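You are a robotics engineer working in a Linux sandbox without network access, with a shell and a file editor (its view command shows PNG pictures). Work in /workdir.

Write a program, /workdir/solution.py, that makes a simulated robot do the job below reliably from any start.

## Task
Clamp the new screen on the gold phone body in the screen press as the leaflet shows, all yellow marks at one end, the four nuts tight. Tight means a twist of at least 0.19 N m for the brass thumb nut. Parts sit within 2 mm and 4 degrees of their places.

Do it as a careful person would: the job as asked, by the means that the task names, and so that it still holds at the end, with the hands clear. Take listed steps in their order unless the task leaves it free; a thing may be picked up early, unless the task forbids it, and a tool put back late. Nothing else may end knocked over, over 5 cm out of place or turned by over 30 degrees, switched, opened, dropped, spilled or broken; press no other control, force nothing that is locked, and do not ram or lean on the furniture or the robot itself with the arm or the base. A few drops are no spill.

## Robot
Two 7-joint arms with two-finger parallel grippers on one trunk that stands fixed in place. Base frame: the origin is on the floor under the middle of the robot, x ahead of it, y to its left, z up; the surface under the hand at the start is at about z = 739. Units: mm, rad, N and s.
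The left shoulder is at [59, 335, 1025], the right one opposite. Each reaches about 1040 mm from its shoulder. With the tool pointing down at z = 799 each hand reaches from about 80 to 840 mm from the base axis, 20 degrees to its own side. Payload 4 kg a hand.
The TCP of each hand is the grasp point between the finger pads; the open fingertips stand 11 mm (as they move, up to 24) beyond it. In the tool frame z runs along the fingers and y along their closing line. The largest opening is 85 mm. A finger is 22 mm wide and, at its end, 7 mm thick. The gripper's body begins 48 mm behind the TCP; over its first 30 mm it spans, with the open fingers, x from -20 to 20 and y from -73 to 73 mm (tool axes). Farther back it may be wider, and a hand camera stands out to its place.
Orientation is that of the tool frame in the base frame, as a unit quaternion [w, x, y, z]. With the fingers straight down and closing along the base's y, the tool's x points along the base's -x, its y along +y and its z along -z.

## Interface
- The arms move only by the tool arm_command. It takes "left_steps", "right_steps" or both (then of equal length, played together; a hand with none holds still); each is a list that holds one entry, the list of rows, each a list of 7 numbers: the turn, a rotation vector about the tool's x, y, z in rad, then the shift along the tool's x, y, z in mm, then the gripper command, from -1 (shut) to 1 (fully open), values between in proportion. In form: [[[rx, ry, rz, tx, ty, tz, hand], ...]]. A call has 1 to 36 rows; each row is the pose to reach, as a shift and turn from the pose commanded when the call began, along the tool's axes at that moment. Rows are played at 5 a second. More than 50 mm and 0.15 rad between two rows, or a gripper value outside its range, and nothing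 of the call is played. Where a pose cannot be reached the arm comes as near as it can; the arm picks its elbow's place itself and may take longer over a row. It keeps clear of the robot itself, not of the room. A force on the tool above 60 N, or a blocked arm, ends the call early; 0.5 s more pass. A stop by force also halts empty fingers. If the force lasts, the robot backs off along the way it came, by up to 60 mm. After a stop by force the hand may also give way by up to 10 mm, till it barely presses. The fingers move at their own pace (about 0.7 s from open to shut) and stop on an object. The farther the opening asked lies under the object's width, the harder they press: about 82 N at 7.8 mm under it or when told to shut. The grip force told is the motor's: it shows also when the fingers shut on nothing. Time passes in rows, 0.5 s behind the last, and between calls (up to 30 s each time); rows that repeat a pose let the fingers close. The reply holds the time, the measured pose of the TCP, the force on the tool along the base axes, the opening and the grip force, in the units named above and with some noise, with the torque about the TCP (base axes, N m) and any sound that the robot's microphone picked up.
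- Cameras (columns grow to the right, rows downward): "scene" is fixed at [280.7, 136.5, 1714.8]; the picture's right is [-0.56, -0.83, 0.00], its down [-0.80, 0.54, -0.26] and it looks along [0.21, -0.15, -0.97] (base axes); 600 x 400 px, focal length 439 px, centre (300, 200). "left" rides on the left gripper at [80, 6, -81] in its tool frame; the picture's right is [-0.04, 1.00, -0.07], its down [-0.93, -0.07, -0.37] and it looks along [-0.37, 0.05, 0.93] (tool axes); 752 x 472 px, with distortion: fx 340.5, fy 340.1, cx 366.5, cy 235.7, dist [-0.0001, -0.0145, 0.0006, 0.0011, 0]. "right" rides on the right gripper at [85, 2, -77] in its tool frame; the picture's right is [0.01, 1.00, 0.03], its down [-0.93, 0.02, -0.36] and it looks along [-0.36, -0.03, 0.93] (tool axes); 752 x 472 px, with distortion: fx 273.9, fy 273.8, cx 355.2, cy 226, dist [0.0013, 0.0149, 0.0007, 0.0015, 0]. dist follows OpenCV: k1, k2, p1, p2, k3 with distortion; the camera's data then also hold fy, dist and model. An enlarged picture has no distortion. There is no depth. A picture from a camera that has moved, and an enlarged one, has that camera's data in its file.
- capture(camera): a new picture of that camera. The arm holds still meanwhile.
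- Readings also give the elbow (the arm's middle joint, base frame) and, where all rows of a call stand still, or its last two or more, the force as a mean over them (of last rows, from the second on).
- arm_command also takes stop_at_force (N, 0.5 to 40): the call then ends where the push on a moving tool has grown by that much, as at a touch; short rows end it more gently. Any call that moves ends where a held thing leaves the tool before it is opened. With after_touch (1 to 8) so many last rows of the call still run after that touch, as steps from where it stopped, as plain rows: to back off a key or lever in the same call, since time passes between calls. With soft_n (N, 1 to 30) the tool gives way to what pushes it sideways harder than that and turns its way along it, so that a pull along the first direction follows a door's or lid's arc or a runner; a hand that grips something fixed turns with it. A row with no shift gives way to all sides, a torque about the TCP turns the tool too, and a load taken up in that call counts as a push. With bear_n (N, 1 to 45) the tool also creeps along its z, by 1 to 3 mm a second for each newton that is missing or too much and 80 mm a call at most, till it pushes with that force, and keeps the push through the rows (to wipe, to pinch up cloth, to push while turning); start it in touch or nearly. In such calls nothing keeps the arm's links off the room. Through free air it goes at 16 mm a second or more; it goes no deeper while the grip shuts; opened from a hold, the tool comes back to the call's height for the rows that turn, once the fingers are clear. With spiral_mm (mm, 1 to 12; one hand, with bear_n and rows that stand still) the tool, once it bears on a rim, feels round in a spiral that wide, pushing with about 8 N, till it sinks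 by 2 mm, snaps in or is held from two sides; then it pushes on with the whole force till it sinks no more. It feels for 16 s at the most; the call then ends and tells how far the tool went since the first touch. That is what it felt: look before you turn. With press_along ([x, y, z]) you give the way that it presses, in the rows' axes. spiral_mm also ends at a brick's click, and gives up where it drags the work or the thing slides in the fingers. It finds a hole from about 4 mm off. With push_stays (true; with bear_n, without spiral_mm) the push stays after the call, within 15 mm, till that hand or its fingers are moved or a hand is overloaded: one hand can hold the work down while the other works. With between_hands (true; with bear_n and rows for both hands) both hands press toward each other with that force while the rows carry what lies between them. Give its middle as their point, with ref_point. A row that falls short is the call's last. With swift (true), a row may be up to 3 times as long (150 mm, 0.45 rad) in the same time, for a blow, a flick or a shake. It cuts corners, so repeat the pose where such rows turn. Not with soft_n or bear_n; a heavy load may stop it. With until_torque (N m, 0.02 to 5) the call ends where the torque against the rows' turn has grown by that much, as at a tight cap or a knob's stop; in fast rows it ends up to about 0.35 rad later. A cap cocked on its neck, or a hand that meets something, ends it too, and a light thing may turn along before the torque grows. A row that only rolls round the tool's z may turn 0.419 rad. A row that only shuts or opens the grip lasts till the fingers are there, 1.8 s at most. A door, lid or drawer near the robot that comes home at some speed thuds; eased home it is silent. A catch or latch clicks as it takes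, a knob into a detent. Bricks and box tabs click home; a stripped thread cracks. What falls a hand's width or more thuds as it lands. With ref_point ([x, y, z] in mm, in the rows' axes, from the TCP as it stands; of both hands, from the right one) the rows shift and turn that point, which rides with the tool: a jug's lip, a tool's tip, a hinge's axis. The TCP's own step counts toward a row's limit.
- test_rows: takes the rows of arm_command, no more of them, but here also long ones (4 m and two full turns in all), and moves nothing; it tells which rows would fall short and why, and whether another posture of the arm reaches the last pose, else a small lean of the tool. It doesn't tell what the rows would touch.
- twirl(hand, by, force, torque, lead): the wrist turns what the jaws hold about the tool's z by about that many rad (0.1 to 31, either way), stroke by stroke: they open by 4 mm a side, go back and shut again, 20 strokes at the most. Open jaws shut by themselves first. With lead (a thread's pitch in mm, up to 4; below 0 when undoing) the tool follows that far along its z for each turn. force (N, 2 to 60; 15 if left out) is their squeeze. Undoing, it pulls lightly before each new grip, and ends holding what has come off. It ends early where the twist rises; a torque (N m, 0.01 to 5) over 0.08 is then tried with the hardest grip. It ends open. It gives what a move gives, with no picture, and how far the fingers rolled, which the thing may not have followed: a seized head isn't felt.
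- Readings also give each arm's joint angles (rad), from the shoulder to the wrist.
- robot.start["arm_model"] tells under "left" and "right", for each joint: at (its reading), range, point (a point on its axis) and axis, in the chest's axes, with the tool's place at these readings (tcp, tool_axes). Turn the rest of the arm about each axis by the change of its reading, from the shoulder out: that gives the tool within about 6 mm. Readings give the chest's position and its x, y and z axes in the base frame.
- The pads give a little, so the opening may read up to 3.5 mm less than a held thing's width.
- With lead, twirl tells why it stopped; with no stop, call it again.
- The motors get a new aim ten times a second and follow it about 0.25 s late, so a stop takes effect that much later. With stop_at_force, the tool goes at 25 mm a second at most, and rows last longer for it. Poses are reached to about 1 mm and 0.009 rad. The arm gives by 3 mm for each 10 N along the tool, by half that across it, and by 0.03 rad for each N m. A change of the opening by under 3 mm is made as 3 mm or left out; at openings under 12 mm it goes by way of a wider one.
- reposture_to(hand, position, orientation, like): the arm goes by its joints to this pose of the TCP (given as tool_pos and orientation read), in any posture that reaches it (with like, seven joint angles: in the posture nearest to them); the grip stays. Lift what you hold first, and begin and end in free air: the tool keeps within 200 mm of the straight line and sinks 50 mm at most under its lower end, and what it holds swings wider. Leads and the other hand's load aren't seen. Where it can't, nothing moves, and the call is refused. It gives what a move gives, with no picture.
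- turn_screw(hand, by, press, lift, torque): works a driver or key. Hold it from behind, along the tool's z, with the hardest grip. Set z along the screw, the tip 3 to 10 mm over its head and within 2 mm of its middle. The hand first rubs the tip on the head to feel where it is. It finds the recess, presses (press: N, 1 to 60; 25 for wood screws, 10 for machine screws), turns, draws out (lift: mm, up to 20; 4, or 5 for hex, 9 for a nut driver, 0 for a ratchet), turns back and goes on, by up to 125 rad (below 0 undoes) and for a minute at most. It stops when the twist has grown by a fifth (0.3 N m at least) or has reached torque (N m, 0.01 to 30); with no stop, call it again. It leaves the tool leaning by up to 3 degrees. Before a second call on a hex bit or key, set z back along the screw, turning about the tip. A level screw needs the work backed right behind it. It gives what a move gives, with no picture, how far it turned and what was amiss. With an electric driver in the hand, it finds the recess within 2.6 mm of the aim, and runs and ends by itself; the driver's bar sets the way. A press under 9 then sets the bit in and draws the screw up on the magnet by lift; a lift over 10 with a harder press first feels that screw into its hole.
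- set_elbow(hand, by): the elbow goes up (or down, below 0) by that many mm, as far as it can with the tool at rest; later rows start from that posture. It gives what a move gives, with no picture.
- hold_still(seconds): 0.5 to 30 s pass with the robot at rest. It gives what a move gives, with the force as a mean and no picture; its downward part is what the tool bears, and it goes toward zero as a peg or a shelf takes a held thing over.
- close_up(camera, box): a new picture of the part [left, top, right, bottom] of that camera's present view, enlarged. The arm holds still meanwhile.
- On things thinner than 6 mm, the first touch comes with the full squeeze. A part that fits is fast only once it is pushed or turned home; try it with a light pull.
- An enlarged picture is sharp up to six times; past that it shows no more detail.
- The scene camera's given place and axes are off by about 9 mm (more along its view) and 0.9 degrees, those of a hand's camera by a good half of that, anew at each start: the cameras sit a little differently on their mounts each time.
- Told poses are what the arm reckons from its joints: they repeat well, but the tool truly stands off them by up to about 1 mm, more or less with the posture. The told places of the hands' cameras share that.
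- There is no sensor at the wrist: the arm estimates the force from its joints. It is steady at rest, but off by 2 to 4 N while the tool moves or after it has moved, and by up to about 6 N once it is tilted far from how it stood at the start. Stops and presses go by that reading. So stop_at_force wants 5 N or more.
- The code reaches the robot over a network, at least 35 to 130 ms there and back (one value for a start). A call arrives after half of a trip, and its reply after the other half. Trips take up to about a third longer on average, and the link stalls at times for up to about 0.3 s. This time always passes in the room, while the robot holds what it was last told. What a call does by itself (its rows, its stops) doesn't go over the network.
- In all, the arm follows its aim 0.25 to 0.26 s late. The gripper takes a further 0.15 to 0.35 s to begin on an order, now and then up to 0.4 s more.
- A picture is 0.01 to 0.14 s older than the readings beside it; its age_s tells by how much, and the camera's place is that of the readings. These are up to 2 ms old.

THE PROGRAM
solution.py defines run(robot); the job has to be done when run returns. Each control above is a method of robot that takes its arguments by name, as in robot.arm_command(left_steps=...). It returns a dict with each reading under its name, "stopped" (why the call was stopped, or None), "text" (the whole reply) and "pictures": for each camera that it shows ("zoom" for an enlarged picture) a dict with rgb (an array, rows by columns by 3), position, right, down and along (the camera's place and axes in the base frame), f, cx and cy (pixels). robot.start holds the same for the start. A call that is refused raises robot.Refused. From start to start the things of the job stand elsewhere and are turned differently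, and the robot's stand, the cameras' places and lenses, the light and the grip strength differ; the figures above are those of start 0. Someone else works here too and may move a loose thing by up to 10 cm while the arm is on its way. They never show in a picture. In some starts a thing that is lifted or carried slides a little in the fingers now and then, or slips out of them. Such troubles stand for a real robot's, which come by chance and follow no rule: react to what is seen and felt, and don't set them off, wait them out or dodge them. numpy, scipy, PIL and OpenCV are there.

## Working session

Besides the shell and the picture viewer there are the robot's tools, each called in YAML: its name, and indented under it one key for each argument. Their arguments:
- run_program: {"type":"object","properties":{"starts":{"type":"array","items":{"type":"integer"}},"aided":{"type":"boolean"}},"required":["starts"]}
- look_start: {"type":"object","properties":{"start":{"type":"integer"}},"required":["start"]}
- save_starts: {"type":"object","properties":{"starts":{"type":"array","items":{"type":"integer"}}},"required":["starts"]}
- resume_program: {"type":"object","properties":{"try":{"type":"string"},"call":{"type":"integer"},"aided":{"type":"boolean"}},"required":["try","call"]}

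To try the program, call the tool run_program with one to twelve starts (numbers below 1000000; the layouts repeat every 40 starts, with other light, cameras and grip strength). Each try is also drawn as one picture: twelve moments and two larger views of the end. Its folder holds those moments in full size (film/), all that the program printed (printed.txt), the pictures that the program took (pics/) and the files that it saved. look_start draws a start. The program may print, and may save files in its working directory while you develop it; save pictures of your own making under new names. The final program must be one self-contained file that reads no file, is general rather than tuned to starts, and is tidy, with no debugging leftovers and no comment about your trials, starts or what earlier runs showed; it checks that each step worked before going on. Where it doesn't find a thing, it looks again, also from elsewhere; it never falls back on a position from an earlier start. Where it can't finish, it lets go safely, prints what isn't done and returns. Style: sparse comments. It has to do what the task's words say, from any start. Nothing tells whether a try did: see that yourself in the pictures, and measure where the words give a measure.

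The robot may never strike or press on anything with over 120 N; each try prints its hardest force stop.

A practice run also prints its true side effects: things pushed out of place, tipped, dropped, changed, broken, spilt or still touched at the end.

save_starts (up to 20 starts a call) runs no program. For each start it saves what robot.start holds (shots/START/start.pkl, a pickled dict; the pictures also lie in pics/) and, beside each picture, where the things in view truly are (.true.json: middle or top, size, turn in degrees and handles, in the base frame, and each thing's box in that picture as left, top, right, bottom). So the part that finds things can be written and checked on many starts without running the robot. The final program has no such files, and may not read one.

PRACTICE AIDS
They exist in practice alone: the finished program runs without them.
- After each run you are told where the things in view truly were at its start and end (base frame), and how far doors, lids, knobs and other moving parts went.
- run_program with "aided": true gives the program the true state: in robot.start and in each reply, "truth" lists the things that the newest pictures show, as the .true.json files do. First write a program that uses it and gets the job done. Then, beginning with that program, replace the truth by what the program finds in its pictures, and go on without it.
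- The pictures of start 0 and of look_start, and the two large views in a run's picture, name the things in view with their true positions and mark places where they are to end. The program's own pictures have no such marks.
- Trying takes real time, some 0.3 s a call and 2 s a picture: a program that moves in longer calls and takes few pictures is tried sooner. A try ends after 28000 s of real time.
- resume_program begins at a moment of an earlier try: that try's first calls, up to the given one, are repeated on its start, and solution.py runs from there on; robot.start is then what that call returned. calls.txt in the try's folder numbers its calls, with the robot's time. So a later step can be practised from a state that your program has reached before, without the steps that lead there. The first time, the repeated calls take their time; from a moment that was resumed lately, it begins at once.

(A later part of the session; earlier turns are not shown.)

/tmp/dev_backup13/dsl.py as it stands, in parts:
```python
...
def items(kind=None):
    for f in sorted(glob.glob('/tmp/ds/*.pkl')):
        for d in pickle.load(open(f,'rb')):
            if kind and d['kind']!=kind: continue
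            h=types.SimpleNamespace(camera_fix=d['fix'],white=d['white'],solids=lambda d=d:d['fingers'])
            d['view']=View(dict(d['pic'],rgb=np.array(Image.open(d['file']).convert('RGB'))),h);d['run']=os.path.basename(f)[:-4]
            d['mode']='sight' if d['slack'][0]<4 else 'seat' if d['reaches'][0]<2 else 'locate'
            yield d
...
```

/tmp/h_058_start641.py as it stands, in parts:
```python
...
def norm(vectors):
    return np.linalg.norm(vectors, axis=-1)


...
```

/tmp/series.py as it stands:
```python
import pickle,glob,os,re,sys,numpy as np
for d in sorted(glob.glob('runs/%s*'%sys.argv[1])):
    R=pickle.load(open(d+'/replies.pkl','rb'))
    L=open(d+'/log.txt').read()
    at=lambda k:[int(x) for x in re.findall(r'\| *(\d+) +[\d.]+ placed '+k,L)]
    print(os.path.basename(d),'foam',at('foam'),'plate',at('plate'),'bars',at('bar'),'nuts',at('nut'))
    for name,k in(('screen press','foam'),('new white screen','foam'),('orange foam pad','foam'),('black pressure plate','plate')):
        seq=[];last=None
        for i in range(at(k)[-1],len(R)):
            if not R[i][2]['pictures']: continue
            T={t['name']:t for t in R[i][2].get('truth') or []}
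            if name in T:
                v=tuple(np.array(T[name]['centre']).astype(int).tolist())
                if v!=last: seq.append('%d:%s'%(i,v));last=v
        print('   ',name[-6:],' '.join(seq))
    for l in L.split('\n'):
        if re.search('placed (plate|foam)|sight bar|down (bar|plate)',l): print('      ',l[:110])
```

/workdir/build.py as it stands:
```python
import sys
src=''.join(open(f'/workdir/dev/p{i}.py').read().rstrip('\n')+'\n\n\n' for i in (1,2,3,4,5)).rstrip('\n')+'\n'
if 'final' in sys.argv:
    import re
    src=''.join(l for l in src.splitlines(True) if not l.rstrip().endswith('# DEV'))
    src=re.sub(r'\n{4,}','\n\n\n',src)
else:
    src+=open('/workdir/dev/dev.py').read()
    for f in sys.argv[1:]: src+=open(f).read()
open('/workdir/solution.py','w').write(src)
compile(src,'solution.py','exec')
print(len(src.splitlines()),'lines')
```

```bash
cd /workdir; grep -h "eased" runs/065_*/log.txt | sed 's/.*eased//' | sort | cut -c1-120; python /tmp/series.py 065 | grep -v "|" | cut -c1-200; grep -h -B3 "RETRY nut it slipped" runs/065_start848/log.txt | cut -c1-200
```

```text
 bar [ 0.  -0.3  0. ] [-1.  -0.1 -0.9] [-0.4 -1.2 -0.3]
 bar [ 0.  -0.3  0.3] [0.1 0.1 0.6] [0.7 0.4 1.8]
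 bar [-0.1  0.1  0.4] [-0.1  0.1  0.7] [3.3 2.6 1.4]
 bar [-0.2  0.2  0. ] [-0.3  0.3 -0.2] [-0.2  0.4  1.4]
 bar [-0.2  0.5  0.1] [-0.2  0.6 -0.8] [ 0.3 -1.7 -0.6]
 bar [-0.5 -0.3  0. ] [-0.5 -0.4  0. ] [ 0.1  1.  -0.4]
 bar [-0.5 -0.8  0.4] [-0.6 -0.9 -0.8] [-0.1 -0.4  0.6]
 bar [-0.8  0.3  0. ] [-0.6  0.3  0. ] [-1.2  0.7 -2.2]
 bar [-0.9 -0.6 -0.1] [-0.7 -0.4 -0.1] [-0.1  1.1 -1.1]
 bar [-1.3  0.4  0.1] [-1.4  0.4  0. ] [ 0.8 -0.7  0.1]
 bar [0.  0.1 0. ] [0.1 0.5 0.3] [0.4 1.7 0.2]
 bar [0.2 0.2 0. ] [ 0.2  0.1 -0.1] [ 0.5 -0.6 -0.1]
065_start842 foam [141] plate [168] bars [183, 199] nuts [224, 232, 239, 247, 254, 278, 286, 293, 301, 308, 332, 341, 348, 373, 382, 389]
     press 141:(659, -98, 782) 348:(659, -99, 782) 373:(659, -98, 782)
    screen 141:(659, -98, 782) 150:(658, -97, 782) 348:(658, -98, 782) 373:(658, -97, 782)
    am pad 141:(658, -99, 786) 150:(658, -97, 786) 162:(657, -97, 786) 168:(658, -97, 786) 278:(657, -97, 786) 373:(658, -97, 786)
     plate 168:(659, -99, 793) 183:(659, -98, 793) 224:(659, -99, 793) 278:(658, -99, 793) 373:(659, -99, 793)
065_start848 foam [136] plate [150] bars [165, 181] nuts [206, 214, 221, 229, 236, 306, 314, 321, 329, 336, 377, 386, 393, 401, 408, 416, 423, 431, 438, 492, 501, 508]
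     press 136:(674, -59, 768)
    screen 136:(675, -59, 767) 508:(675, -60, 767)
    am pad 136:(673, -58, 771) 150:(674, -58, 771)
     plate 150:(675, -59, 777)
065_start858 foam [118] plate [132] bars [148, 164] nuts [189, 197, 204, 212, 219, 227, 234, 259, 268, 275, 283, 290, 298, 305, 335, 343, 350, 358, 365, 373, 380, 405, 414, 421, 429, 436, 444, 456]
     press 118:(641, 90, 777) 189:(640, 90, 777) 335:(641, 90, 777) 380:(640, 90, 777)
    screen 118:(642, 90, 776) 189:(641, 90, 776)
    am pad 118:(641, 90, 780) 132:(642, 90, 780) 189:(641, 90, 780)
     plate 132:(641, 91, 787) 189:(641, 90, 787) 421:(640, 90, 787) 456:(641, 90, 787)
065_start861 foam [142] plate [157] bars [172, 188] nuts [220, 229, 248, 272, 280, 287, 295, 302, 332, 340, 347, 372]
     press 142:(566, 67, 772) 220:(566, 66, 772) 332:(566, 67, 772)
    screen 142:(565, 66, 771)
    am pad 142:(566, 67, 775)
     plate 157:(566, 66, 782)
065_start870 foam [119] plate [133] bars [148, 164] nuts [188, 197, 204, 212, 219, 243, 251, 258, 266, 273, 297, 306, 313, 364, 372, 379]
     press 119:(529, 3, 769) 336:(530, 3, 769)
    screen 119:(529, 4, 769) 336:(530, 4, 769)
    am pad 119:(530, 3, 773) 243:(529, 3, 773) 336:(530, 3, 773)
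     plate 133:(530, 3, 779) 273:(529, 3, 779) 297:(530, 3, 779)
065_start879 foam [133] plate [147] bars [162, 178] nuts [207, 216, 223, 231, 238, 246, 253, 261, 268, 276, 283, 307, 315, 322, 330, 337, 345, 352, 360, 367, 392, 401, 408, 416, 423, 431, 438, 462, 47
     press 133:(526, -40, 779) 462:(525, -40, 779) 477:(526, -40, 779)
    screen 133:(525, -40, 778) 147:(525, -41, 778)
    am pad 133:(525, -41, 782)
     plate 147:(524, -41, 789) 307:(525, -41, 789) 367:(524, -41, 789) 462:(525, -41, 789)
1| 241  435.3 rises 15.50 [-0.2 -1.7 -0.7]
2| 242  436.7   move right 4 err [0.2  0.19 0.89] [0.04 0.06 0.04] F [ 1.6 -1.  -1.8] open 22.7 T -0.14 roll 190/205 
2| 243  438.3   move right 14 err [  53.98 -197.23    0.36] [-0.45 -0.06 49.64] F [ 1.8  0.5 -0.2] open 18.2 T -0.04 roll 169/184 ['stopped in row 6 (right hand): the held thing left the tool; the com
0| 243  438.3 RETRY nut it slipped out of the fingers
--
1| 255  465.1 rises 14.70 [ 1.3 -1.  -1.9]
2| 256  466.5   move right 4 err [ 0.4  -0.4   0.16] [-0.11  0.03  0.11] F [ 1.8 -1.2 -1.9] open 18.9 T -0.13 roll 198/214 
2| 257  469.9   move right 14 err [-0.02 -0.13  0.36] [ 0.04 -0.25 -0.04] F [0.4 0.7 0.4] open 18.9 T -0.14 roll 145/152 
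0| 257  469.9 RETRY nut it slipped out of the fingers
--
2| 342  631.4   move left 5 err [ 0.15 -0.62  0.08] [0.02 0.12 0.05] F [ 0.5  0.9 -2.3] open 23.0 T -0.18 roll 227/228 
1| 342  631.4 rises 15.30 [ 0.5  0.9 -2.3]
2| 343  632.5   move left 4 err [ 0.81 -0.24 -1.36] [0.23 0.14 0.06] F [ 0.2  2.1 -2.1] open 17.9 T -0.06 roll 225/226 ['stopped in row 4 (left hand): the held thing left the tool; the commanded pose 
0| 343  632.5 RETRY nut it slipped out of the fingers
```

```bash
cd /workdir && python build.py final && cp solution.py /tmp/final_066.py && cp -r dev /tmp/dev_backup15; grep -nE "_S\b|\blog\(|truth|DEV|open\(|pickle" solution.py; awk 'length>112' solution.py; python -m pyflakes solution.py 2>/dev/null; diff /tmp/final_061.py solution.py; head -30 solution.py
```

```text
1732 lines
405:        foreign = ramp(norm(np.log((profile + 10) / (inner + 10))), 0.2, 0.5)
466:    return np.log(rgb + 6) @ np.array([[1, 0, 1 / 3], [-1, 1, 1 / 3], [0, -1, 1 / 3]])
512:        maps = {**colour_maps(rgb, view.hand.white), **self.edge_maps(np.log(rgb + 6))}
748a749,752
>     def ease_off(self):
>         """Takes back the arm's push, which would drive the opening fingers onto what lies below."""
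>         self.follow([raised(self.aim, (self.pose - self.aim)[2, 3] + 0.8)])
> 
1172c1176
<     bar=[(x, 0, 0, 20, 5.8, abs(x) / 10) for x in SHIFTS],
---
>     bar=[(x, 0, 0, 20, 4.5, abs(x) / 10) for x in SHIFTS],
1559a1564,1566
>         if hand.part.kind not in ("foam", "nut"):
>             # The arm gives outward as it bears down.
>             goal = frame(0.35 * unit((hand.shoulder - goal[:3, 3]) * (1, 1, 0))) @ goal
1598a1606,1607
>         elif hand.part.kind == "bar":
>             hand.ease_off()
"""Clamps the new screen on the phone body in the screen press.

Lengths are in mm and angles in degrees; poses are 4 x 4 matrices. The press
frame lies on the middle of its base plate, with the yellow mark at -x; the
room frame stays where that was at first. A part's frame lies on its top face,
with x along its length.
"""
import functools
import itertools
from collections import Counter, namedtuple

import cv2
import numpy as np
from scipy.ndimage import gaussian_filter1d
from scipy.optimize import least_squares
from scipy.spatial.transform import Rotation


class Retry(Exception):
    """A step went wrong in a way that another attempt may mend."""


class GiveUp(Exception):
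    """The job cannot be finished."""


# ---------------------------------------------------------------- geometry

def frame(shift=(0, 0, 0), turn=(0, 0, 0)):
    pose = np.eye(4)
```

run_program:
  starts: [640000,650001,660006,670008,680009,690011,700013,710018,720026,730028,740033,750037]

```text
start 640000: the program ran to its end; ended at 933 s after 434 calls; force stops 0; side effects: none; picture: runs/066_start640000/film.png
truly, at the start (base frame, mm): green mould end middle [657.0, 89.0, 757.0], turned -174.0 degrees; blue clamp bar middle [526.0, 299.0, 756.0], turned 90.0 degrees; green mould end middle [667.0, -14.0, 757.0], turned -174.0 degrees; blue clamp bar middle [603.0, -239.0, 756.0], turned 105.0 degrees; gold phone body middle [653.0, -132.0, 756.0], turned -120.0 degrees; new white screen middle [600.0, 203.0, 754.0], turned 83.0 degrees; orange foam pad middle [555.0, -148.0, 753.0], turned -84.0 degrees; black pressure plate middle [516.0, 207.0, 756.0], turned 75.0 degrees; brass thumb nut middle [508.0, 356.0, 752.0], turned -85.0 degrees; brass thumb nut middle [575.0, 360.0, 752.0], turned 127.0 degrees; brass thumb nut middle [567.0, -289.0, 752.0], turned -174.0 degrees; brass thumb nut middle [642.0, -266.0, 752.0], turned -161.0 degrees; screen press middle [560.0, 27.0, 773.0], turned -84.0 degrees; grey job board middle [589.0, 30.0, 746.0], turned -84.0 degrees; blue contact plate middle [582.0, -427.0, 756.0], turned -84.0 degrees; green radio board middle [662.0, -419.0, 756.0], turned -84.0 degrees
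truly, at the end (base frame, mm): green mould end middle [555.0, 88.0, 770.0], turned 96.0 degrees; blue clamp bar middle [558.0, 59.0, 791.0], turned 97.0 degrees; green mould end middle [569.0, -33.0, 770.0], turned -84.0 degrees; blue clamp bar middle [565.0, -4.0, 791.0], turned 96.0 degrees; gold phone body middle [562.0, 28.0, 768.0], turned -83.0 degrees; orange foam pad middle [562.0, 27.0, 777.0], turned -84.0 degrees; black pressure plate middle [561.0, 27.0, 783.0], turned 97.0 degrees; brass thumb nut middle [510.0, 54.0, 802.0], turned -136.0 degrees; brass thumb nut middle [606.0, 65.0, 802.0], turned 18.0 degrees; brass thumb nut middle [517.0, -10.0, 802.0], turned 78.0 degrees; brass thumb nut middle [613.0, 1.0, 802.0], turned 117.0 degrees; blue contact plate middle [582.0, -427.0, 756.0], turned -84.0 degrees; green radio board middle [662.0, -419.0, 756.0], turned -84.0 degrees; test fixture middle [616.0, -560.0, 765.0], turned -84.0 degrees; beige job board middle [641.0, -558.0, 747.0], turned -84.0 degrees
Trying the nut again: the thread did not take it
Trying the nut again: it lies differently
Trying the nut again: the thread did not take it

start 650001: the program ran to its end; ended at 1039 s after 458 calls; force stops 0; side effects: none; picture: runs/066_start650001/film.png
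truly, at the start (base frame, mm): green mould end middle [786.0, -31.0, 749.0], turned -4.0 degrees; blue clamp bar middle [713.0, 200.0, 748.0], turned -94.0 degrees; green mould end middle [779.0, -138.0, 749.0], turned -4.0 degrees; blue clamp bar middle [661.0, -356.0, 748.0], turned 91.0 degrees; gold phone body middle [663.0, 106.0, 747.0], turned 79.0 degrees; new white screen middle [752.0, 101.0, 745.0], turned 94.0 degrees; orange foam pad middle [647.0, -256.0, 743.0], turned -94.0 degrees; black pressure plate middle [731.0, -262.0, 748.0], turned -94.0 degrees; brass thumb nut middle [673.0, 247.0, 743.0], turned -76.0 degrees; brass thumb nut middle [744.0, 236.0, 743.0], turned -101.0 degrees; brass thumb nut middle [650.0, -411.0, 743.0], turned 81.0 degrees; brass thumb nut middle [722.0, -402.0, 743.0], turned 61.0 degrees; blue contact plate middle [605.0, -547.0, 747.0], turned -93.0 degrees; green radio board middle [685.0, -551.0, 746.0], turned -93.0 degrees; test fixture middle [618.0, -684.0, 756.0], turned -93.0 degrees; beige job board middle [643.0, -685.0, 738.0], turned -93.0 degrees
truly, at the end (base frame, mm): green mould end middle [678.0, -144.0, 763.0], turned -94.0 degrees; blue clamp bar middle [679.0, -112.0, 786.0], turned -94.0 degrees; green mould end middle [686.0, -12.0, 763.0], turned 87.0 degrees; blue clamp bar middle [684.0, -44.0, 786.0], turned 86.0 degrees; new white screen middle [682.0, -77.0, 766.0], turned -94.0 degrees; orange foam pad middle [683.0, -77.0, 770.0], turned -94.0 degrees; black pressure plate middle [681.0, -77.0, 777.0], turned -94.0 degrees; brass thumb nut middle [632.0, -41.0, 797.0], turned -37.0 degrees; brass thumb nut middle [735.0, -47.0, 797.0], turned -57.0 degrees; brass thumb nut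 middle [628.0, -109.0, 797.0], turned -158.0 degrees; brass thumb nut middle [731.0, -116.0, 797.0], turned -178.0 degrees; blue contact plate middle [605.0, -547.0, 747.0], turned -93.0 degrees; green radio board middle [685.0, -551.0, 746.0], turned -93.0 degrees; test fixture middle [618.0, -684.0, 756.0], turned -93.0 degrees; beige job board middle [643.0, -685.0, 738.0], turned -93.0 degrees

start 660006: the program ran to its end; ended at 878 s after 403 calls; force stops 0; side effects: none; picture: runs/066_start660006/film.png
truly, at the start (base frame, mm): green mould end middle [659.0, 116.0, 756.0], turned 21.0 degrees; blue clamp bar middle [535.0, 329.0, 756.0], turned 96.0 degrees; green mould end middle [652.0, 16.0, 756.0], turned 1.0 degrees; blue clamp bar middle [582.0, -216.0, 756.0], turned 86.0 degrees; gold phone body middle [518.0, 234.0, 755.0], turned 80.0 degrees; new white screen middle [602.0, 232.0, 753.0], turned 94.0 degrees; orange foam pad middle [535.0, -122.0, 752.0], turned -86.0 degrees; black pressure plate middle [631.0, -125.0, 756.0], turned -101.0 degrees; brass thumb nut middle [494.0, 371.0, 751.0], turned -158.0 degrees; brass thumb nut middle [562.0, 385.0, 751.0], turned 116.0 degrees; brass thumb nut middle [533.0, -255.0, 751.0], turned -11.0 degrees; brass thumb nut middle [637.0, -268.0, 751.0], turned -72.0 degrees; blue contact plate middle [536.0, -390.0, 754.0], turned -93.0 degrees; green radio board middle [613.0, -393.0, 753.0], turned -93.0 degrees; screen press middle [547.0, 55.0, 773.0], turned -86.0 degrees; grey job board middle [577.0, 57.0, 745.0], turned -86.0 degrees
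truly, at the end (base frame, mm): green mould end middle [542.0, 117.0, 769.0], turned 95.0 degrees; blue clamp bar middle [544.0, 88.0, 791.0], turned 94.0 degrees; green mould end middle [551.0, -7.0, 769.0], turned -86.0 degrees; blue clamp bar middle [548.0, 23.0, 791.0], turned 94.0 degrees; gold phone body middle [547.0, 56.0, 767.0], turned -86.0 degrees; orange foam pad middle [546.0, 55.0, 776.0], turned -85.0 degrees; black pressure plate middle [547.0, 55.0, 783.0], turned -86.0 degrees; brass thumb nut middle [495.0, 84.0, 802.0], turned 75.0 degrees; brass thumb nut middle [593.0, 91.0, 802.0], turned -5.0 degrees; brass thumb nut middle [597.0, 27.0, 802.0], turned -42.0 degrees; brass thumb nut middle [500.0, 19.0, 802.0], turned -106.0 degrees; blue contact plate middle [536.0, -390.0, 754.0], turned -93.0 degrees; green radio board middle [613.0, -393.0, 753.0], turned -93.0 degrees; test fixture middle [549.0, -521.0, 763.0], turned -93.0 degrees; beige job board middle [573.0, -522.0, 746.0], turned -93.0 degrees; white boot stick middle [511.0, -649.0, 764.0], turned -93.0 degrees
Trying the plate again: it slipped out of the fingers
Trying the bar again: it slipped out of the fingers

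start 670008: the program ran to its end; ended at 890 s after 413 calls; force stops 0; side effects: none; picture: runs/066_start670008/film.png
truly, at the start (base frame, mm): green mould end middle [765.0, -5.0, 752.0], turned 177.0 degrees; blue clamp bar middle [697.0, 227.0, 752.0], turned -92.0 degrees; green mould end middle [769.0, -103.0, 752.0], turned 171.0 degrees; blue clamp bar middle [681.0, -346.0, 752.0], turned -92.0 degrees; gold phone body middle [635.0, 125.0, 752.0], turned -83.0 degrees; new white screen middle [746.0, 119.0, 750.0], turned 92.0 degrees; orange foam pad middle [644.0, -243.0, 748.0], turned -92.0 degrees; black pressure plate middle [733.0, -245.0, 752.0], turned -92.0 degrees; brass thumb nut middle [674.0, 287.0, 747.0], turned 135.0 degrees; brass thumb nut middle [719.0, 273.0, 747.0], turned 168.0 degrees; brass thumb nut middle [630.0, -388.0, 747.0], turned 9.0 degrees; brass thumb nut middle [719.0, -416.0, 747.0], turned 163.0 degrees; blue contact plate middle [611.0, -521.0, 751.0], turned -95.0 degrees; green radio board middle [692.0, -528.0, 751.0], turned -95.0 degrees; screen press middle [674.0, -59.0, 768.0], turned -92.0 degrees; grey job board middle [704.0, -60.0, 742.0], turned -92.0 degrees
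truly, at the end (base frame, mm): green mould end middle [676.0, -1.0, 765.0], turned 89.0 degrees; blue clamp bar middle [674.0, -89.0, 785.0], turned -92.0 degrees; green mould end middle [672.0, -118.0, 765.0], turned -92.0 degrees; blue clamp bar middle [674.0, -29.0, 785.0], turned -92.0 degrees; new white screen middle [675.0, -59.0, 767.0], turned -92.0 degrees; orange foam pad middle [675.0, -59.0, 771.0], turned -92.0 degrees; black pressure plate middle [675.0, -59.0, 777.0], turned -92.0 degrees; brass thumb nut middle [629.0, -27.0, 796.0], turned 79.0 degrees; brass thumb nut middle [721.0, -30.0, 796.0], turned 110.0 degrees; brass thumb nut middle [719.0, -91.0, 796.0], turned 98.0 degrees; brass thumb nut middle [627.0, -88.0, 796.0], turned -164.0 degrees; blue contact plate middle [611.0, -521.0, 751.0], turned -95.0 degrees; green radio board middle [692.0, -528.0, 751.0], turned -95.0 degrees; test fixture middle [621.0, -660.0, 761.0], turned -95.0 degrees; beige job board middle [646.0, -662.0, 743.0], turned -95.0 degrees

start 680009: the program ran to its end; ended at 1192 s after 545 calls; force stops 0; side effects: none; picture: runs/066_start680009/film.png
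truly, at the start (base frame, mm): green mould end middle [714.0, 98.0, 756.0], turned 2.0 degrees; blue clamp bar middle [594.0, 320.0, 755.0], turned -87.0 degrees; green mould end middle [717.0, -8.0, 756.0], turned 2.0 degrees; blue clamp bar middle [633.0, -232.0, 755.0], turned -88.0 degrees; gold phone body middle [582.0, 218.0, 754.0], turned 92.0 degrees; new white screen middle [669.0, 221.0, 752.0], turned 89.0 degrees; orange foam pad middle [592.0, -135.0, 749.0], turned -88.0 degrees; black pressure plate middle [679.0, -133.0, 755.0], turned 92.0 degrees; brass thumb nut middle [598.0, 362.0, 750.0], turned -177.0 degrees; brass thumb nut middle [664.0, 367.0, 750.0], turned 93.0 degrees; brass thumb nut middle [618.0, -281.0, 750.0], turned 108.0 degrees; brass thumb nut middle [682.0, -289.0, 750.0], turned -68.0 degrees; screen press middle [611.0, 42.0, 773.0], turned -88.0 degrees; grey job board middle [640.0, 43.0, 744.0], turned -88.0 degrees; blue contact plate middle [602.0, -446.0, 752.0], turned -103.0 degrees; green radio board middle [675.0, -463.0, 752.0], turned -103.0 degrees
truly, at the end (base frame, mm): green mould end middle [610.0, 108.0, 770.0], turned 91.0 degrees; blue clamp bar middle [611.0, 8.0, 793.0], turned -89.0 degrees; green mould end middle [612.0, -23.0, 770.0], turned -89.0 degrees; blue clamp bar middle [610.0, 77.0, 793.0], turned -89.0 degrees; gold phone body middle [612.0, 42.0, 767.0], turned -89.0 degrees; new white screen middle [611.0, 42.0, 773.0], turned -89.0 degrees; orange foam pad middle [611.0, 43.0, 777.0], turned -89.0 degrees; black pressure plate middle [611.0, 43.0, 784.0], turned 91.0 degrees; brass thumb nut middle [664.0, 9.0, 805.0], turned -175.0 degrees; brass thumb nut middle [559.0,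 76.0, 805.0], turned 112.0 degrees; brass thumb nut middle [560.0, 7.0, 805.0], turned 166.0 degrees; brass thumb nut middle [662.0, 78.0, 805.0], turned 102.0 degrees; blue contact plate middle [602.0, -446.0, 752.0], turned -103.0 degrees; test fixture middle [592.0, -573.0, 761.0], turned -103.0 degrees; green radio board middle [675.0, -463.0, 752.0], turned -103.0 degrees; beige job board middle [615.0, -579.0, 744.0], turned -103.0 degrees
Trying the nut again: it slipped out of the fingers
Trying the nut again: it slipped out of the fingers
Trying the nut again: it slipped out of the fingers

start 690011: the program ran to its end; ended at 930 s after 436 calls; force stops 0; side effects: none; picture: runs/066_start690011/film.png
truly, at the start (base frame, mm): green mould end middle [648.0, 67.0, 752.0], turned 168.0 degrees; blue clamp bar middle [545.0, 306.0, 752.0], turned 82.0 degrees; green mould end middle [652.0, -47.0, 752.0], turned 180.0 degrees; blue clamp bar middle [568.0, -255.0, 752.0], turned -88.0 degrees; gold phone body middle [524.0, 197.0, 752.0], turned -90.0 degrees; new white screen middle [598.0, 208.0, 749.0], turned 92.0 degrees; orange foam pad middle [529.0, -156.0, 748.0], turned -88.0 degrees; black pressure plate middle [619.0, -166.0, 752.0], turned 114.0 degrees; brass thumb nut middle [516.0, 380.0, 747.0], turned -92.0 degrees; brass thumb nut middle [575.0, 377.0, 747.0], turned -101.0 degrees; brass thumb nut middle [516.0, -295.0, 747.0], turned 109.0 degrees; brass thumb nut middle [609.0, -325.0, 747.0], turned 120.0 degrees; screen press middle [546.0, 27.0, 768.0], turned -88.0 degrees; grey job board middle [574.0, 28.0, 741.0], turned -88.0 degrees; green radio board middle [540.0, -452.0, 750.0], turned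 -76.0 degrees; blue contact plate middle [465.0, -471.0, 750.0], turned -76.0 degrees
truly, at the end (base frame, mm): green mould end middle [546.0, 88.0, 765.0], turned 92.0 degrees; blue clamp bar middle [546.0, 59.0, 786.0], turned 91.0 degrees; green mould end middle [549.0, -32.0, 765.0], turned -88.0 degrees; blue clamp bar middle [548.0, -3.0, 786.0], turned -88.0 degrees; gold phone body middle [548.0, 27.0, 762.0], turned -89.0 degrees; new white screen middle [547.0, 28.0, 768.0], turned -89.0 degrees; orange foam pad middle [547.0, 28.0, 771.0], turned -89.0 degrees; black pressure plate middle [547.0, 27.0, 778.0], turned 91.0 degrees; brass thumb nut middle [499.0, 58.0, 797.0], turned -70.0 degrees; brass thumb nut middle [593.0, 60.0, 797.0], turned -96.0 degrees; brass thumb nut middle [501.0, -5.0, 797.0], turned -170.0 degrees; brass thumb nut middle [595.0, -3.0, 797.0], turned -177.0 degrees; blue contact plate middle [465.0, -471.0, 750.0], turned -76.0 degrees; green radio board middle [540.0, -452.0, 750.0], turned -76.0 degrees; test fixture middle [516.0, -592.0, 759.0], turned -76.0 degrees; beige job board middle [539.0, -586.0, 742.0], turned -76.0 degrees
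Trying the nut again: the fingers did not get hold

start 700013: the program ran to its end; ended at 839 s after 389 calls; force stops 0; side effects: none; picture: runs/066_start700013/film.png
truly, at the start (base frame, mm): green mould end middle [780.0, 14.0, 768.0], turned 15.0 degrees; blue clamp bar middle [677.0, 239.0, 767.0], turned -89.0 degrees; green mould end middle [779.0, -113.0, 768.0], turned -22.0 degrees; blue clamp bar middle [666.0, -330.0, 767.0], turned 95.0 degrees; gold phone body middle [733.0, -228.0, 767.0], turned 93.0 degrees; new white screen middle [729.0, 136.0, 764.0], turned 89.0 degrees; orange foam pad middle [648.0, -229.0, 764.0], turned -89.0 degrees; black pressure plate middle [625.0, 137.0, 767.0], turned -87.0 degrees; brass thumb nut middle [639.0, 274.0, 762.0], turned 60.0 degrees; brass thumb nut middle [728.0, 282.0, 762.0], turned 161.0 degrees; brass thumb nut middle [647.0, -398.0, 762.0], turned 83.0 degrees; brass thumb nut middle [729.0, -360.0, 762.0], turned -146.0 degrees; screen press middle [668.0, -46.0, 784.0], turned -89.0 degrees; grey job board middle [696.0, -45.0, 756.0], turned -89.0 degrees
truly, at the end (base frame, mm): green mould end middle [667.0, 18.0, 781.0], turned 91.0 degrees; blue clamp bar middle [667.0, -12.0, 803.0], turned -89.0 degrees; green mould end middle [669.0, -108.0, 781.0], turned -90.0 degrees; blue clamp bar middle [668.0, -78.0, 803.0], turned 91.0 degrees; gold phone body middle [668.0, -46.0, 779.0], turned -89.0 degrees; new white screen middle [669.0, -46.0, 784.0], turned -89.0 degrees; orange foam pad middle [669.0, -45.0, 788.0], turned -89.0 degrees; black pressure plate middle [668.0, -45.0, 795.0], turned -89.0 degrees; brass thumb nut middle [618.0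, -13.0, 815.0], turned 152.0 degrees; brass thumb nut middle [717.0, -12.0, 815.0], turned -86.0 degrees; brass thumb nut middle [619.0, -79.0, 815.0], turned -102.0 degrees; brass thumb nut middle [718.0, -78.0, 815.0], turned 119.0 degrees; blue contact plate middle [634.0, -496.0, 765.0], turned -101.0 degrees; test fixture middle [629.0, -622.0, 773.0], turned -101.0 degrees; green radio board middle [707.0, -510.0, 764.0], turned -101.0 degrees; beige job board middle [652.0, -627.0, 757.0], turned -101.0 degrees

start 710018: the program ran to its end; ended at 964 s after 434 calls; force stops 0; side effects: none; picture: runs/066_start710018/film.png
truly, at the start (base frame, mm): green mould end middle [744.0, 162.0, 761.0], turned 176.0 degrees; blue clamp bar middle [646.0, 367.0, 761.0], turned 99.0 degrees; green mould end middle [752.0, 50.0, 761.0], turned -174.0 degrees; blue clamp bar middle [685.0, -175.0, 761.0], turned 101.0 degrees; gold phone body middle [621.0, 265.0, 760.0], turned 98.0 degrees; new white screen middle [693.0, 269.0, 758.0], turned 99.0 degrees; orange foam pad middle [626.0, -85.0, 758.0], turned -87.0 degrees; black pressure plate middle [725.0, -71.0, 761.0], turned -80.0 degrees; brass thumb nut middle [603.0, 422.0, 756.0], turned 168.0 degrees; brass thumb nut middle [663.0, 421.0, 756.0], turned -133.0 degrees; brass thumb nut middle [633.0, -223.0, 756.0], turned 68.0 degrees; brass thumb nut middle [699.0, -211.0, 756.0], turned 106.0 degrees; screen press middle [641.0, 90.0, 777.0], turned -87.0 degrees; grey job board middle [671.0, 92.0, 750.0], turned -87.0 degrees
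truly, at the end (base frame, mm): green mould end middle [639.0, 149.0, 773.0], turned 94.0 degrees; blue clamp bar middle [640.0, 121.0, 795.0], turned -87.0 degrees; green mould end middle [645.0, 30.0, 773.0], turned -87.0 degrees; blue clamp bar middle [644.0, 58.0, 795.0], turned 93.0 degrees; gold phone body middle [643.0, 89.0, 771.0], turned -87.0 degrees; new white screen middle [643.0, 89.0, 776.0], turned -87.0 degrees; orange foam pad middle [642.0, 89.0, 780.0], turned -87.0 degrees; black pressure plate middle [642.0, 90.0, 787.0], turned -87.0 degrees; brass thumb nut middle [687.0, 123.0, 805.0], turned -17.0 degrees; brass thumb nut middle [690.0, 60.0, 805.0], turned 37.0 degrees; brass thumb nut middle [596.0, 55.0, 805.0], turned -28.0 degrees; brass thumb nut middle [593.0, 118.0, 805.0], turned 38.0 degrees; blue contact plate middle [602.0, -433.0, 759.0], turned -72.0 degrees; green radio board middle [675.0, -410.0, 759.0], turned -72.0 degrees
Trying the bar again: it slipped out of the fingers

start 720026: the program ran to its end; ended at 1002 s after 461 calls; force stops 0; side effects: none; picture: runs/066_start720026/film.png
truly, at the start (base frame, mm): green mould end middle [784.0, -70.0, 759.0], turned -179.0 degrees; blue clamp bar middle [726.0, 177.0, 759.0], turned -95.0 degrees; green mould end middle [783.0, -190.0, 759.0], turned 156.0 degrees; blue clamp bar middle [673.0, -382.0, 759.0], turned 95.0 degrees; gold phone body middle [683.0, 78.0, 759.0], turned 75.0 degrees; new white screen middle [761.0, 75.0, 757.0], turned 82.0 degrees; orange foam pad middle [645.0, -280.0, 755.0], turned -95.0 degrees; black pressure plate middle [730.0, -294.0, 759.0], turned -112.0 degrees; brass thumb nut middle [710.0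, 221.0, 754.0], turned -26.0 degrees; brass thumb nut middle [758.0, 244.0, 754.0], turned -80.0 degrees; brass thumb nut middle [643.0, -422.0, 754.0], turned 46.0 degrees; brass thumb nut middle [684.0, -429.0, 754.0], turned 49.0 degrees; screen press middle [686.0, -102.0, 774.0], turned -95.0 degrees; grey job board middle [714.0, -104.0, 749.0], turned -95.0 degrees
truly, at the end (base frame, mm): green mould end middle [681.0, -157.0, 771.0], turned -95.0 degrees; blue clamp bar middle [683.0, -130.0, 791.0], turned -95.0 degrees; green mould end middle [691.0, -44.0, 771.0], turned 85.0 degrees; blue clamp bar middle [688.0, -71.0, 791.0], turned 85.0 degrees; gold phone body middle [686.0, -100.0, 769.0], turned -96.0 degrees; new white screen middle [685.0, -101.0, 774.0], turned -95.0 degrees; orange foam pad middle [685.0, -100.0, 777.0], turned -95.0 degrees; black pressure plate middle [686.0, -100.0, 783.0], turned -95.0 degrees; brass thumb nut middle [733.0, -75.0, 801.0], turned -50.0 degrees; brass thumb nut middle [644.0, -67.0, 801.0], turned -70.0 degrees; brass thumb nut middle [639.0, -126.0, 801.0], turned 118.0 degrees; brass thumb nut middle [728.0, -134.0, 801.0], turned 99.0 degrees

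start 730028: the program ran to its end; ended at 852 s after 386 calls; force stops 0; side effects: none; picture: runs/066_start730028/film.png
truly, at the start (base frame, mm): green mould end middle [762.0, 21.0, 753.0], turned 13.0 degrees; blue clamp bar middle [667.0, 224.0, 753.0], turned -84.0 degrees; green mould end middle [774.0, -78.0, 753.0], turned -1.0 degrees; blue clamp bar middle [682.0, -307.0, 753.0], turned 92.0 degrees; gold phone body middle [615.0, 128.0, 752.0], turned 96.0 degrees; new white screen middle [718.0, 136.0, 750.0], turned -100.0 degrees; orange foam pad middle [640.0, -214.0, 748.0], turned -88.0 degrees; black pressure plate middle [733.0, -214.0, 753.0], turned 91.0 degrees; brass thumb nut middle [623.0, 262.0, 748.0], turned 110.0 degrees; brass thumb nut middle [696.0, 285.0, 748.0], turned 139.0 degrees; brass thumb nut middle [635.0, -366.0, 748.0], turned 93.0 degrees; brass thumb nut middle [724.0, -344.0, 748.0], turned 129.0 degrees; screen press middle [660.0, -42.0, 770.0], turned -88.0 degrees; grey job board middle [689.0, -41.0, 742.0], turned -88.0 degrees; blue contact plate middle [672.0, -557.0, 751.0], turned -92.0 degrees
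truly, at the end (base frame, mm): green mould end middle [659.0, 20.0, 767.0], turned 92.0 degrees; blue clamp bar middle [660.0, -75.0, 789.0], turned -89.0 degrees; green mould end middle [661.0, -105.0, 767.0], turned -90.0 degrees; blue clamp bar middle [660.0, -10.0, 789.0], turned 91.0 degrees; gold phone body middle [661.0, -43.0, 764.0], turned -89.0 degrees; new white screen middle [661.0, -43.0, 770.0], turned -89.0 degrees; orange foam pad middle [661.0, -42.0, 774.0], turned -88.0 degrees; black pressure plate middle [661.0, -43.0, 780.0], turned 91.0 degrees; brass thumb nut middle [610.0, -11.0, 800.0], turned 133.0 degrees; brass thumb nut middle [708.0, -9.0, 800.0], turned 135.0 degrees; brass thumb nut middle [612.0, -76.0, 800.0], turned 164.0 degrees; brass thumb nut middle [710.0, -75.0, 800.0], turned -105.0 degrees; blue contact plate middle [672.0, -557.0, 751.0], turned -92.0 degrees

start 740033: the program ran to its end; ended at 998 s after 459 calls; force stops 0; side effects: none; picture: runs/066_start740033/film.png
truly, at the start (base frame, mm): green mould end middle [726.0, -103.0, 768.0], turned 3.0 degrees; blue clamp bar middle [652.0, 120.0, 767.0], turned 86.0 degrees; green mould end middle [707.0, -206.0, 768.0], turned -6.0 degrees; blue clamp bar middle [600.0, -414.0, 767.0], turned -96.0 degrees; gold phone body middle [606.0, 29.0, 766.0], turned 84.0 degrees; new white screen middle [689.0, 22.0, 764.0], turned 87.0 degrees; orange foam pad middle [572.0, -315.0, 761.0], turned -96.0 degrees; black pressure plate middle [669.0, -327.0, 767.0], turned -101.0 degrees; brass thumb nut middle [613.0, 183.0, 762.0], turned -60.0 degrees; brass thumb nut middle [704.0, 161.0, 762.0], turned 113.0 degrees; brass thumb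 nut middle [551.0, -473.0, 762.0], turned 48.0 degrees; brass thumb nut middle [636.0, -474.0, 762.0], turned -31.0 degrees; blue contact plate middle [532.0, -570.0, 765.0], turned -95.0 degrees; green radio board middle [612.0, -577.0, 765.0], turned -95.0 degrees; screen press middle [612.0, -145.0, 785.0], turned -96.0 degrees; grey job board middle [640.0, -148.0, 756.0], turned -96.0 degrees
truly, at the end (base frame, mm): green mould end middle [604.0, -210.0, 781.0], turned -95.0 degrees; blue clamp bar middle [606.0, -179.0, 804.0], turned 84.0 degrees; green mould end middle [617.0, -80.0, 781.0], turned 84.0 degrees; blue clamp bar middle [613.0, -111.0, 804.0], turned -96.0 degrees; new white screen middle [611.0, -145.0, 785.0], turned -96.0 degrees; orange foam pad middle [610.0, -144.0, 789.0], turned -96.0 degrees; black pressure plate middle [611.0, -145.0, 796.0], turned -96.0 degrees; brass thumb nut middle [563.0, -106.0, 816.0], turned 45.0 degrees; brass thumb nut middle [665.0, -116.0, 816.0], turned -153.0 degrees; brass thumb nut middle [556.0, -174.0, 816.0], turned -125.0 degrees; brass thumb nut middle [658.0, -184.0, 816.0], turned 156.0 degrees; blue contact plate middle [532.0, -570.0, 765.0], turned -95.0 degrees; green radio board middle [612.0, -577.0, 765.0], turned -95.0 degrees; test fixture middle [540.0, -707.0, 775.0], turned -95.0 degrees; beige job board middle [565.0, -709.0, 757.0], turned -95.0 degrees; white boot stick middle [496.0, -839.0, 776.0], turned -95.0 degrees

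start 750037: the program ran to its end; ended at 1065 s after 487 calls; force stops 0; side effects: none; picture: runs/066_start750037/film.png
truly, at the start (base frame, mm): green mould end middle [699.0, -76.0, 767.0], turned -4.0 degrees; blue clamp bar middle [620.0, 143.0, 767.0], turned 92.0 degrees; green mould end middle [693.0, -178.0, 767.0], turned -4.0 degrees; blue clamp bar middle [588.0, -386.0, 767.0], turned 93.0 degrees; gold phone body middle [588.0, 52.0, 767.0], turned 85.0 degrees; new white screen middle [660.0, 50.0, 764.0], turned -94.0 degrees; orange foam pad middle [554.0, -290.0, 763.0], turned -94.0 degrees; black pressure plate middle [648.0, -297.0, 767.0], turned -92.0 degrees; brass thumb nut middle [577.0, 212.0, 762.0], turned 117.0 degrees; brass thumb nut middle [649.0, 198.0, 762.0], turned -157.0 degrees; brass thumb nut middle [526.0, -427.0, 762.0], turned 84.0 degrees; brass thumb nut middle [631.0, -422.0, 762.0], turned -74.0 degrees; screen press middle [589.0, -120.0, 784.0], turned -94.0 degrees; grey job board middle [619.0, -122.0, 756.0], turned -94.0 degrees; blue contact plate middle [554.0, -547.0, 766.0], turned -101.0 degrees; green radio board middle [634.0, -563.0, 766.0], turned -101.0 degrees
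truly, at the end (base frame, mm): green mould end middle [585.0, -183.0, 781.0], turned -94.0 degrees; blue clamp bar middle [590.0, -88.0, 802.0], turned 86.0 degrees; green mould end middle [593.0, -59.0, 781.0], turned 87.0 degrees; blue clamp bar middle [587.0, -154.0, 802.0], turned 86.0 degrees; gold phone body middle [589.0, -121.0, 778.0], turned -93.0 degrees; new white screen middle [590.0, -120.0, 784.0], turned -94.0 degrees; orange foam pad middle [590.0, -120.0, 788.0], turned -93.0 degrees; black pressure plate middle [590.0, -121.0, 794.0], turned -94.0 degrees; brass thumb nut middle [542.0, -85.0, 814.0], turned -120.0 degrees; brass thumb nut middle [640.0, -92.0, 814.0], turned -15.0 degrees; brass thumb nut middle [538.0, -151.0, 814.0], turned -72.0 degrees; brass thumb nut middle [636.0, -157.0, 814.0], turned 140.0 degrees; blue contact plate middle [554.0, -547.0, 766.0], turned -101.0 degrees; test fixture middle [548.0, -686.0, 775.0], turned -101.0 degrees; green radio board middle [634.0, -563.0, 766.0], turned -101.0 degrees; beige job board middle [573.0, -691.0, 757.0], turned -101.0 degrees
Trying the body again: it slipped out of the fingers
Trying the screen again: it slipped out of the fingers
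Trying the screen again: it slipped out of the fingers
Trying the screen again: it slipped out of the fingers
Trying the screen again: it slipped out of the fingers
```

```bash
cd /workdir && cat > /tmp/chk66.py <<'E'
import numpy as np
n=np.nan;X=(n,n,n,n)
# mould, bar, mould, bar, body, screen, foam, plate ; nuts
D={640000:(-84,[(555,88,770,96),(558,59,791,97),(569,-33,770,-84),(565,-4,791,96),(562,28,768,-83),X,(562,27,777,-84),(561,27,783,97)],[(510,54,802),(606,65,802),(517,-10,802),(613,1,802)]),
650001:(-94,[(678,-144,763,-94),(679,-112,786,-94),(686,-12,763,87),(684,-44,786,86),X,(682,-77,766,-94),(683,-77,770,-94),(681,-77,777,-94)],[(632,-41,797),(735,-47,797),(628,-109,797),(731,-116,797)]),
660006:(-86,[(542,117,769,95),(544,88,791,94),(551,-7,769,-86),(548,23,791,94),(547,56,767,-86),X,(546,55,776,-85),(547,55,783,-86)],[(495,84,802),(593,91,802),(597,27,802),(500,19,802)]),
670008:(-92,[(676,-1,765,89),(674,-89,785,-92),(672,-118,765,-92),(674,-29,785,-92),X,(675,-59,767,-92),(675,-59,771,-92),(675,-59,777,-92)],[(629,-27,796),(721,-30,796),(719,-91,796),(627,-88,796)]),
680009:(-88,[(610,108,770,91),(611,8,793,-89),(612,-23,770,-89),(610,77,793,-89),(612,42,767,-89),(611,42,773,-89),(611,43,777,-89),(611,43,784,91)],[(664,9,805),(559,76,805),(560,7,805),(662,78,805)]),
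690011:(-88,[(546,88,765,92),(546,59,786,91),(549,-32,765,-88),(548,-3,786,-88),(548,27,762,-89),(547,28,768,-89),(547,28,771,-89),(547,27,778,91)],[(499,58,797),(593,60,797),(501,-5,797),(595,-3,797)]),
700013:(-89,[(667,18,781,91),(667,-12,803,-89),(669,-108,781,-90),(668,-78,803,91),(668,-46,779,-89),(669,-46,784,-89),(669,-45,788,-89),(668,-45,795,-89)],[(618,-13,815),(717,-12,815),(619,-79,815),(718,-78,815)]),
710018:(-87,[(639,149,773,94),(640,121,795,-87),(645,30,773,-87),(644,58,795,93),(643,89,771,-87),(643,89,776,-87),(642,89,780,-87),(642,90,787,-87)],[(687,123,805),(690,60,805),(596,55,805),(593,118,805)]),
720026:(-95,[(681,-157,771,-95),(683,-130,791,-95),(691,-44,771,85),(688,-71,791,85),(686,-100,769,-96),(685,-101,774,-95),(685,-100,777,-95),(686,-100,783,-95)],[(733,-75,801),(644,-67,801),(639,-126,801),(728,-134,801)]),
730028:(-88,[(659,20,767,92),(660,-75,789,-89),(661,-105,767,-90),(660,-10,789,91),(661,-43,764,-89),(661,-43,770,-89),(661,-42,774,-88),(661,-43,780,91)],[(610,-11,800),(708,-9,800),(612,-76,800),(710,-75,800)]),
740033:(-96,[(604,-210,781,-95),(606,-179,804,84),(617,-80,781,84),(613,-111,804,-96),X,(611,-145,785,-96),(610,-144,789,-96),(611,-145,796,-96)],[(563,-106,816),(665,-116,816),(556,-174,816),(658,-184,816)]),
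750037:(-94,[(585,-183,781,-94),(590,-88,802,86),(593,-59,781,87),(587,-154,802,86),(589,-121,778,-93),(590,-120,784,-94),(590,-120,788,-93),(590,-121,794,-94)],[(542,-85,814),(640,-92,814),(538,-151,814),(636,-157,814)])}
np.set_printoptions(precision=1,suppress=True,linewidth=200)
for s,(y0,P,N) in D.items():
    P=np.array(P,float);N=np.array(N,float);c=N[:,:2].mean(0)
    sc=np.linalg.norm(N[:,:2]-c,axis=1).mean()/np.hypot(32,48)
    off=np.linalg.norm(np.r_[P[4:,:2],[P[[0,2],:2].mean(0),P[[1,3],:2].mean(0)]]-c,axis=1)
    yaw=np.nanmax(np.abs((P[:,3]-np.nanmedian(P[:,3]%180)+90)%180-90))
    marks=np.nanmax(np.abs((P[4:6,3]-y0+180)%360-180))
    print(s,'off',off,'turn %.1f'%yaw,'marks %.0f'%marks,'nut spread',np.ptp(N[:,2]),'nut over bar %.1f'%((N[:,2].mean()-P[1,2])/sc),'plate over mould %.1f'%((P[7,2]-P[0,2])/sc))
E
python /tmp/chk66.py; ls runs/066_start640000 runs/066_start640000/film; ls runs/066_start640000/pics | grep png | tr '\n' ' '; cat dev/show.py
```

```text
640000 off [0.7 nan 0.7 0.7 0.5 0. ] turn 1.0 marks 1 nut spread 0.0 nut over bar 10.9 plate over mould 12.9
650001 off [nan 1.3 2.  1.3 0.6 0.2] turn 1.0 marks 0 nut spread 0.0 nut over bar 10.2 plate over mould 13.0
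660006 off [1.1 nan 0.4 0.8 0.4 0.4] turn 1.0 marks 0 nut spread 0.0 nut over bar 10.8 plate over mould 13.8
670008 off [nan 1.  1.  1.  0.5 0. ] turn 1.0 marks 0 nut spread 0.0 nut over bar 11.5 plate over mould 12.5
680009 off [0.9 0.6 0.6 0.6 0.2 0.8] turn 0.0 marks 1 nut spread 0.0 nut over bar 11.1 plate over mould 13.0
690011 off [1.1 0.5 0.5 0.5 0.7 0.5] turn 1.0 marks 1 nut spread 0.0 nut over bar 11.2 plate over mould 13.3
700013 off [0.5 1.1 1.1 0.5 0.5 0.7] turn 1.0 marks 0 nut spread 0.0 nut over bar 11.6 plate over mould 13.6
710018 off [1.5 1.5 0.5 1.1 0.7 0.7] turn 1.0 marks 0 nut spread 0.0 nut over bar 10.2 plate over mould 14.3
720026 off [0.5 1.1 1.1 0.5 0.  0.5] turn 1.0 marks 1 nut spread 0.0 nut over bar 10.8 plate over mould 12.9
730028 off [1.  1.  1.2 1.  0.2 0.2] turn 1.0 marks 1 nut spread 0.0 nut over bar 10.8 plate over mould 12.7
740033 off [nan 0.5 1.1 0.5 0.  1. ] turn 1.0 marks 0 nut spread 0.0 nut over bar 11.2 plate over mould 14.0
750037 off [0.2 1.6 1.6 1.  0.2 0.6] turn 1.0 marks 1 nut spread 0.0 nut over bar 11.7 plate over mould 12.7
runs/066_start640000:
calls.txt
film
film.png
pics
printed.txt
solution.py

runs/066_start640000/film:
00_0s.png
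01_37s.png
02_64s.png
03_105s.png
04_154s.png
05_217s.png
06_274s.png
07_388s.png
08_548s.png
09_716s.png
10_799s.png
11_933s.png
000_left.png 000_right.png 000_scene.png 004_zoom.png 006_zoom.png 009_right.png 012_right.png 014_zoom.png 017_right.png 019_right.png 021_right.png 025_zoom.png 028_zoom.png 030_left.png 033_left.png 035_zoom.png 038_left.png 040_left.png 043_left.png 045_zoom.png 053_zoom.png 055_zoom.png 060_zoom.png 064_zoom.png 072_zoom.png 074_zoom.png 079_zoom.png 081_zoom.png 089_zoom.png 091_zoom.png 096_zoom.png 100_zoom.png 108_left.png 111_left.png 115_zoom.png 119_zoom.png 131_zoom.png 133_zoom.png 142_right.png 143_zoom.png 147_zoom.png 154_left.png 156_left.png 160_zoom.png 163_zoom.png 169_zoom.png 171_zoom.png 177_zoom.png 180_zoom.png 187_zoom.png 189_zoom.png 195_zoom.png 197_zoom.png 204_zoom.png 206_zoom.png 248_zoom.png 250_zoom.png 257_right.png 259_zoom.png 274_zoom.png 276_zoom.png 279_zoom.png 281_zoom.png 283_zoom.png 285_zoom.png 287_zoom.png 290_zoom.png 296_left.png 298_zoom.png 341_left.png 343_zoom.png 349_zoom.png 351_zoom.png 364_zoom.png 366_zoom.png 368_zoom.png 370_zoom.png 377_zoom.png 379_zoom.png 437_zoom.png 439_zoom.png 445_left.png 447_zoom.png 486_left.png import numpy as np,cv2,pickle
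def mont(ims,cols,out='/tmp/a.png',sc=1,rot=False):
    ims=[np.ascontiguousarray(i[::-1,::-1]) if rot else i for i in ims]
    if sc!=1: ims=[cv2.resize(i,None,fx=sc,fy=sc,interpolation=cv2.INTER_AREA if sc<1 else cv2.INTER_CUBIC) for i in ims]
    h=max(i.shape[0] for i in ims);w=max(i.shape[1] for i in ims)
    m=np.zeros((h*((len(ims)+cols-1)//cols),w*cols,3),np.uint8)
    for k,i in enumerate(ims):
        if i.ndim==2: i=np.dstack([i]*3)
        m[(k//cols)*h:(k//cols)*h+i.shape[0],(k%cols)*w:(k%cols)*w+i.shape[1]]=i
    cv2.imwrite(out,m[...,::-1])
```

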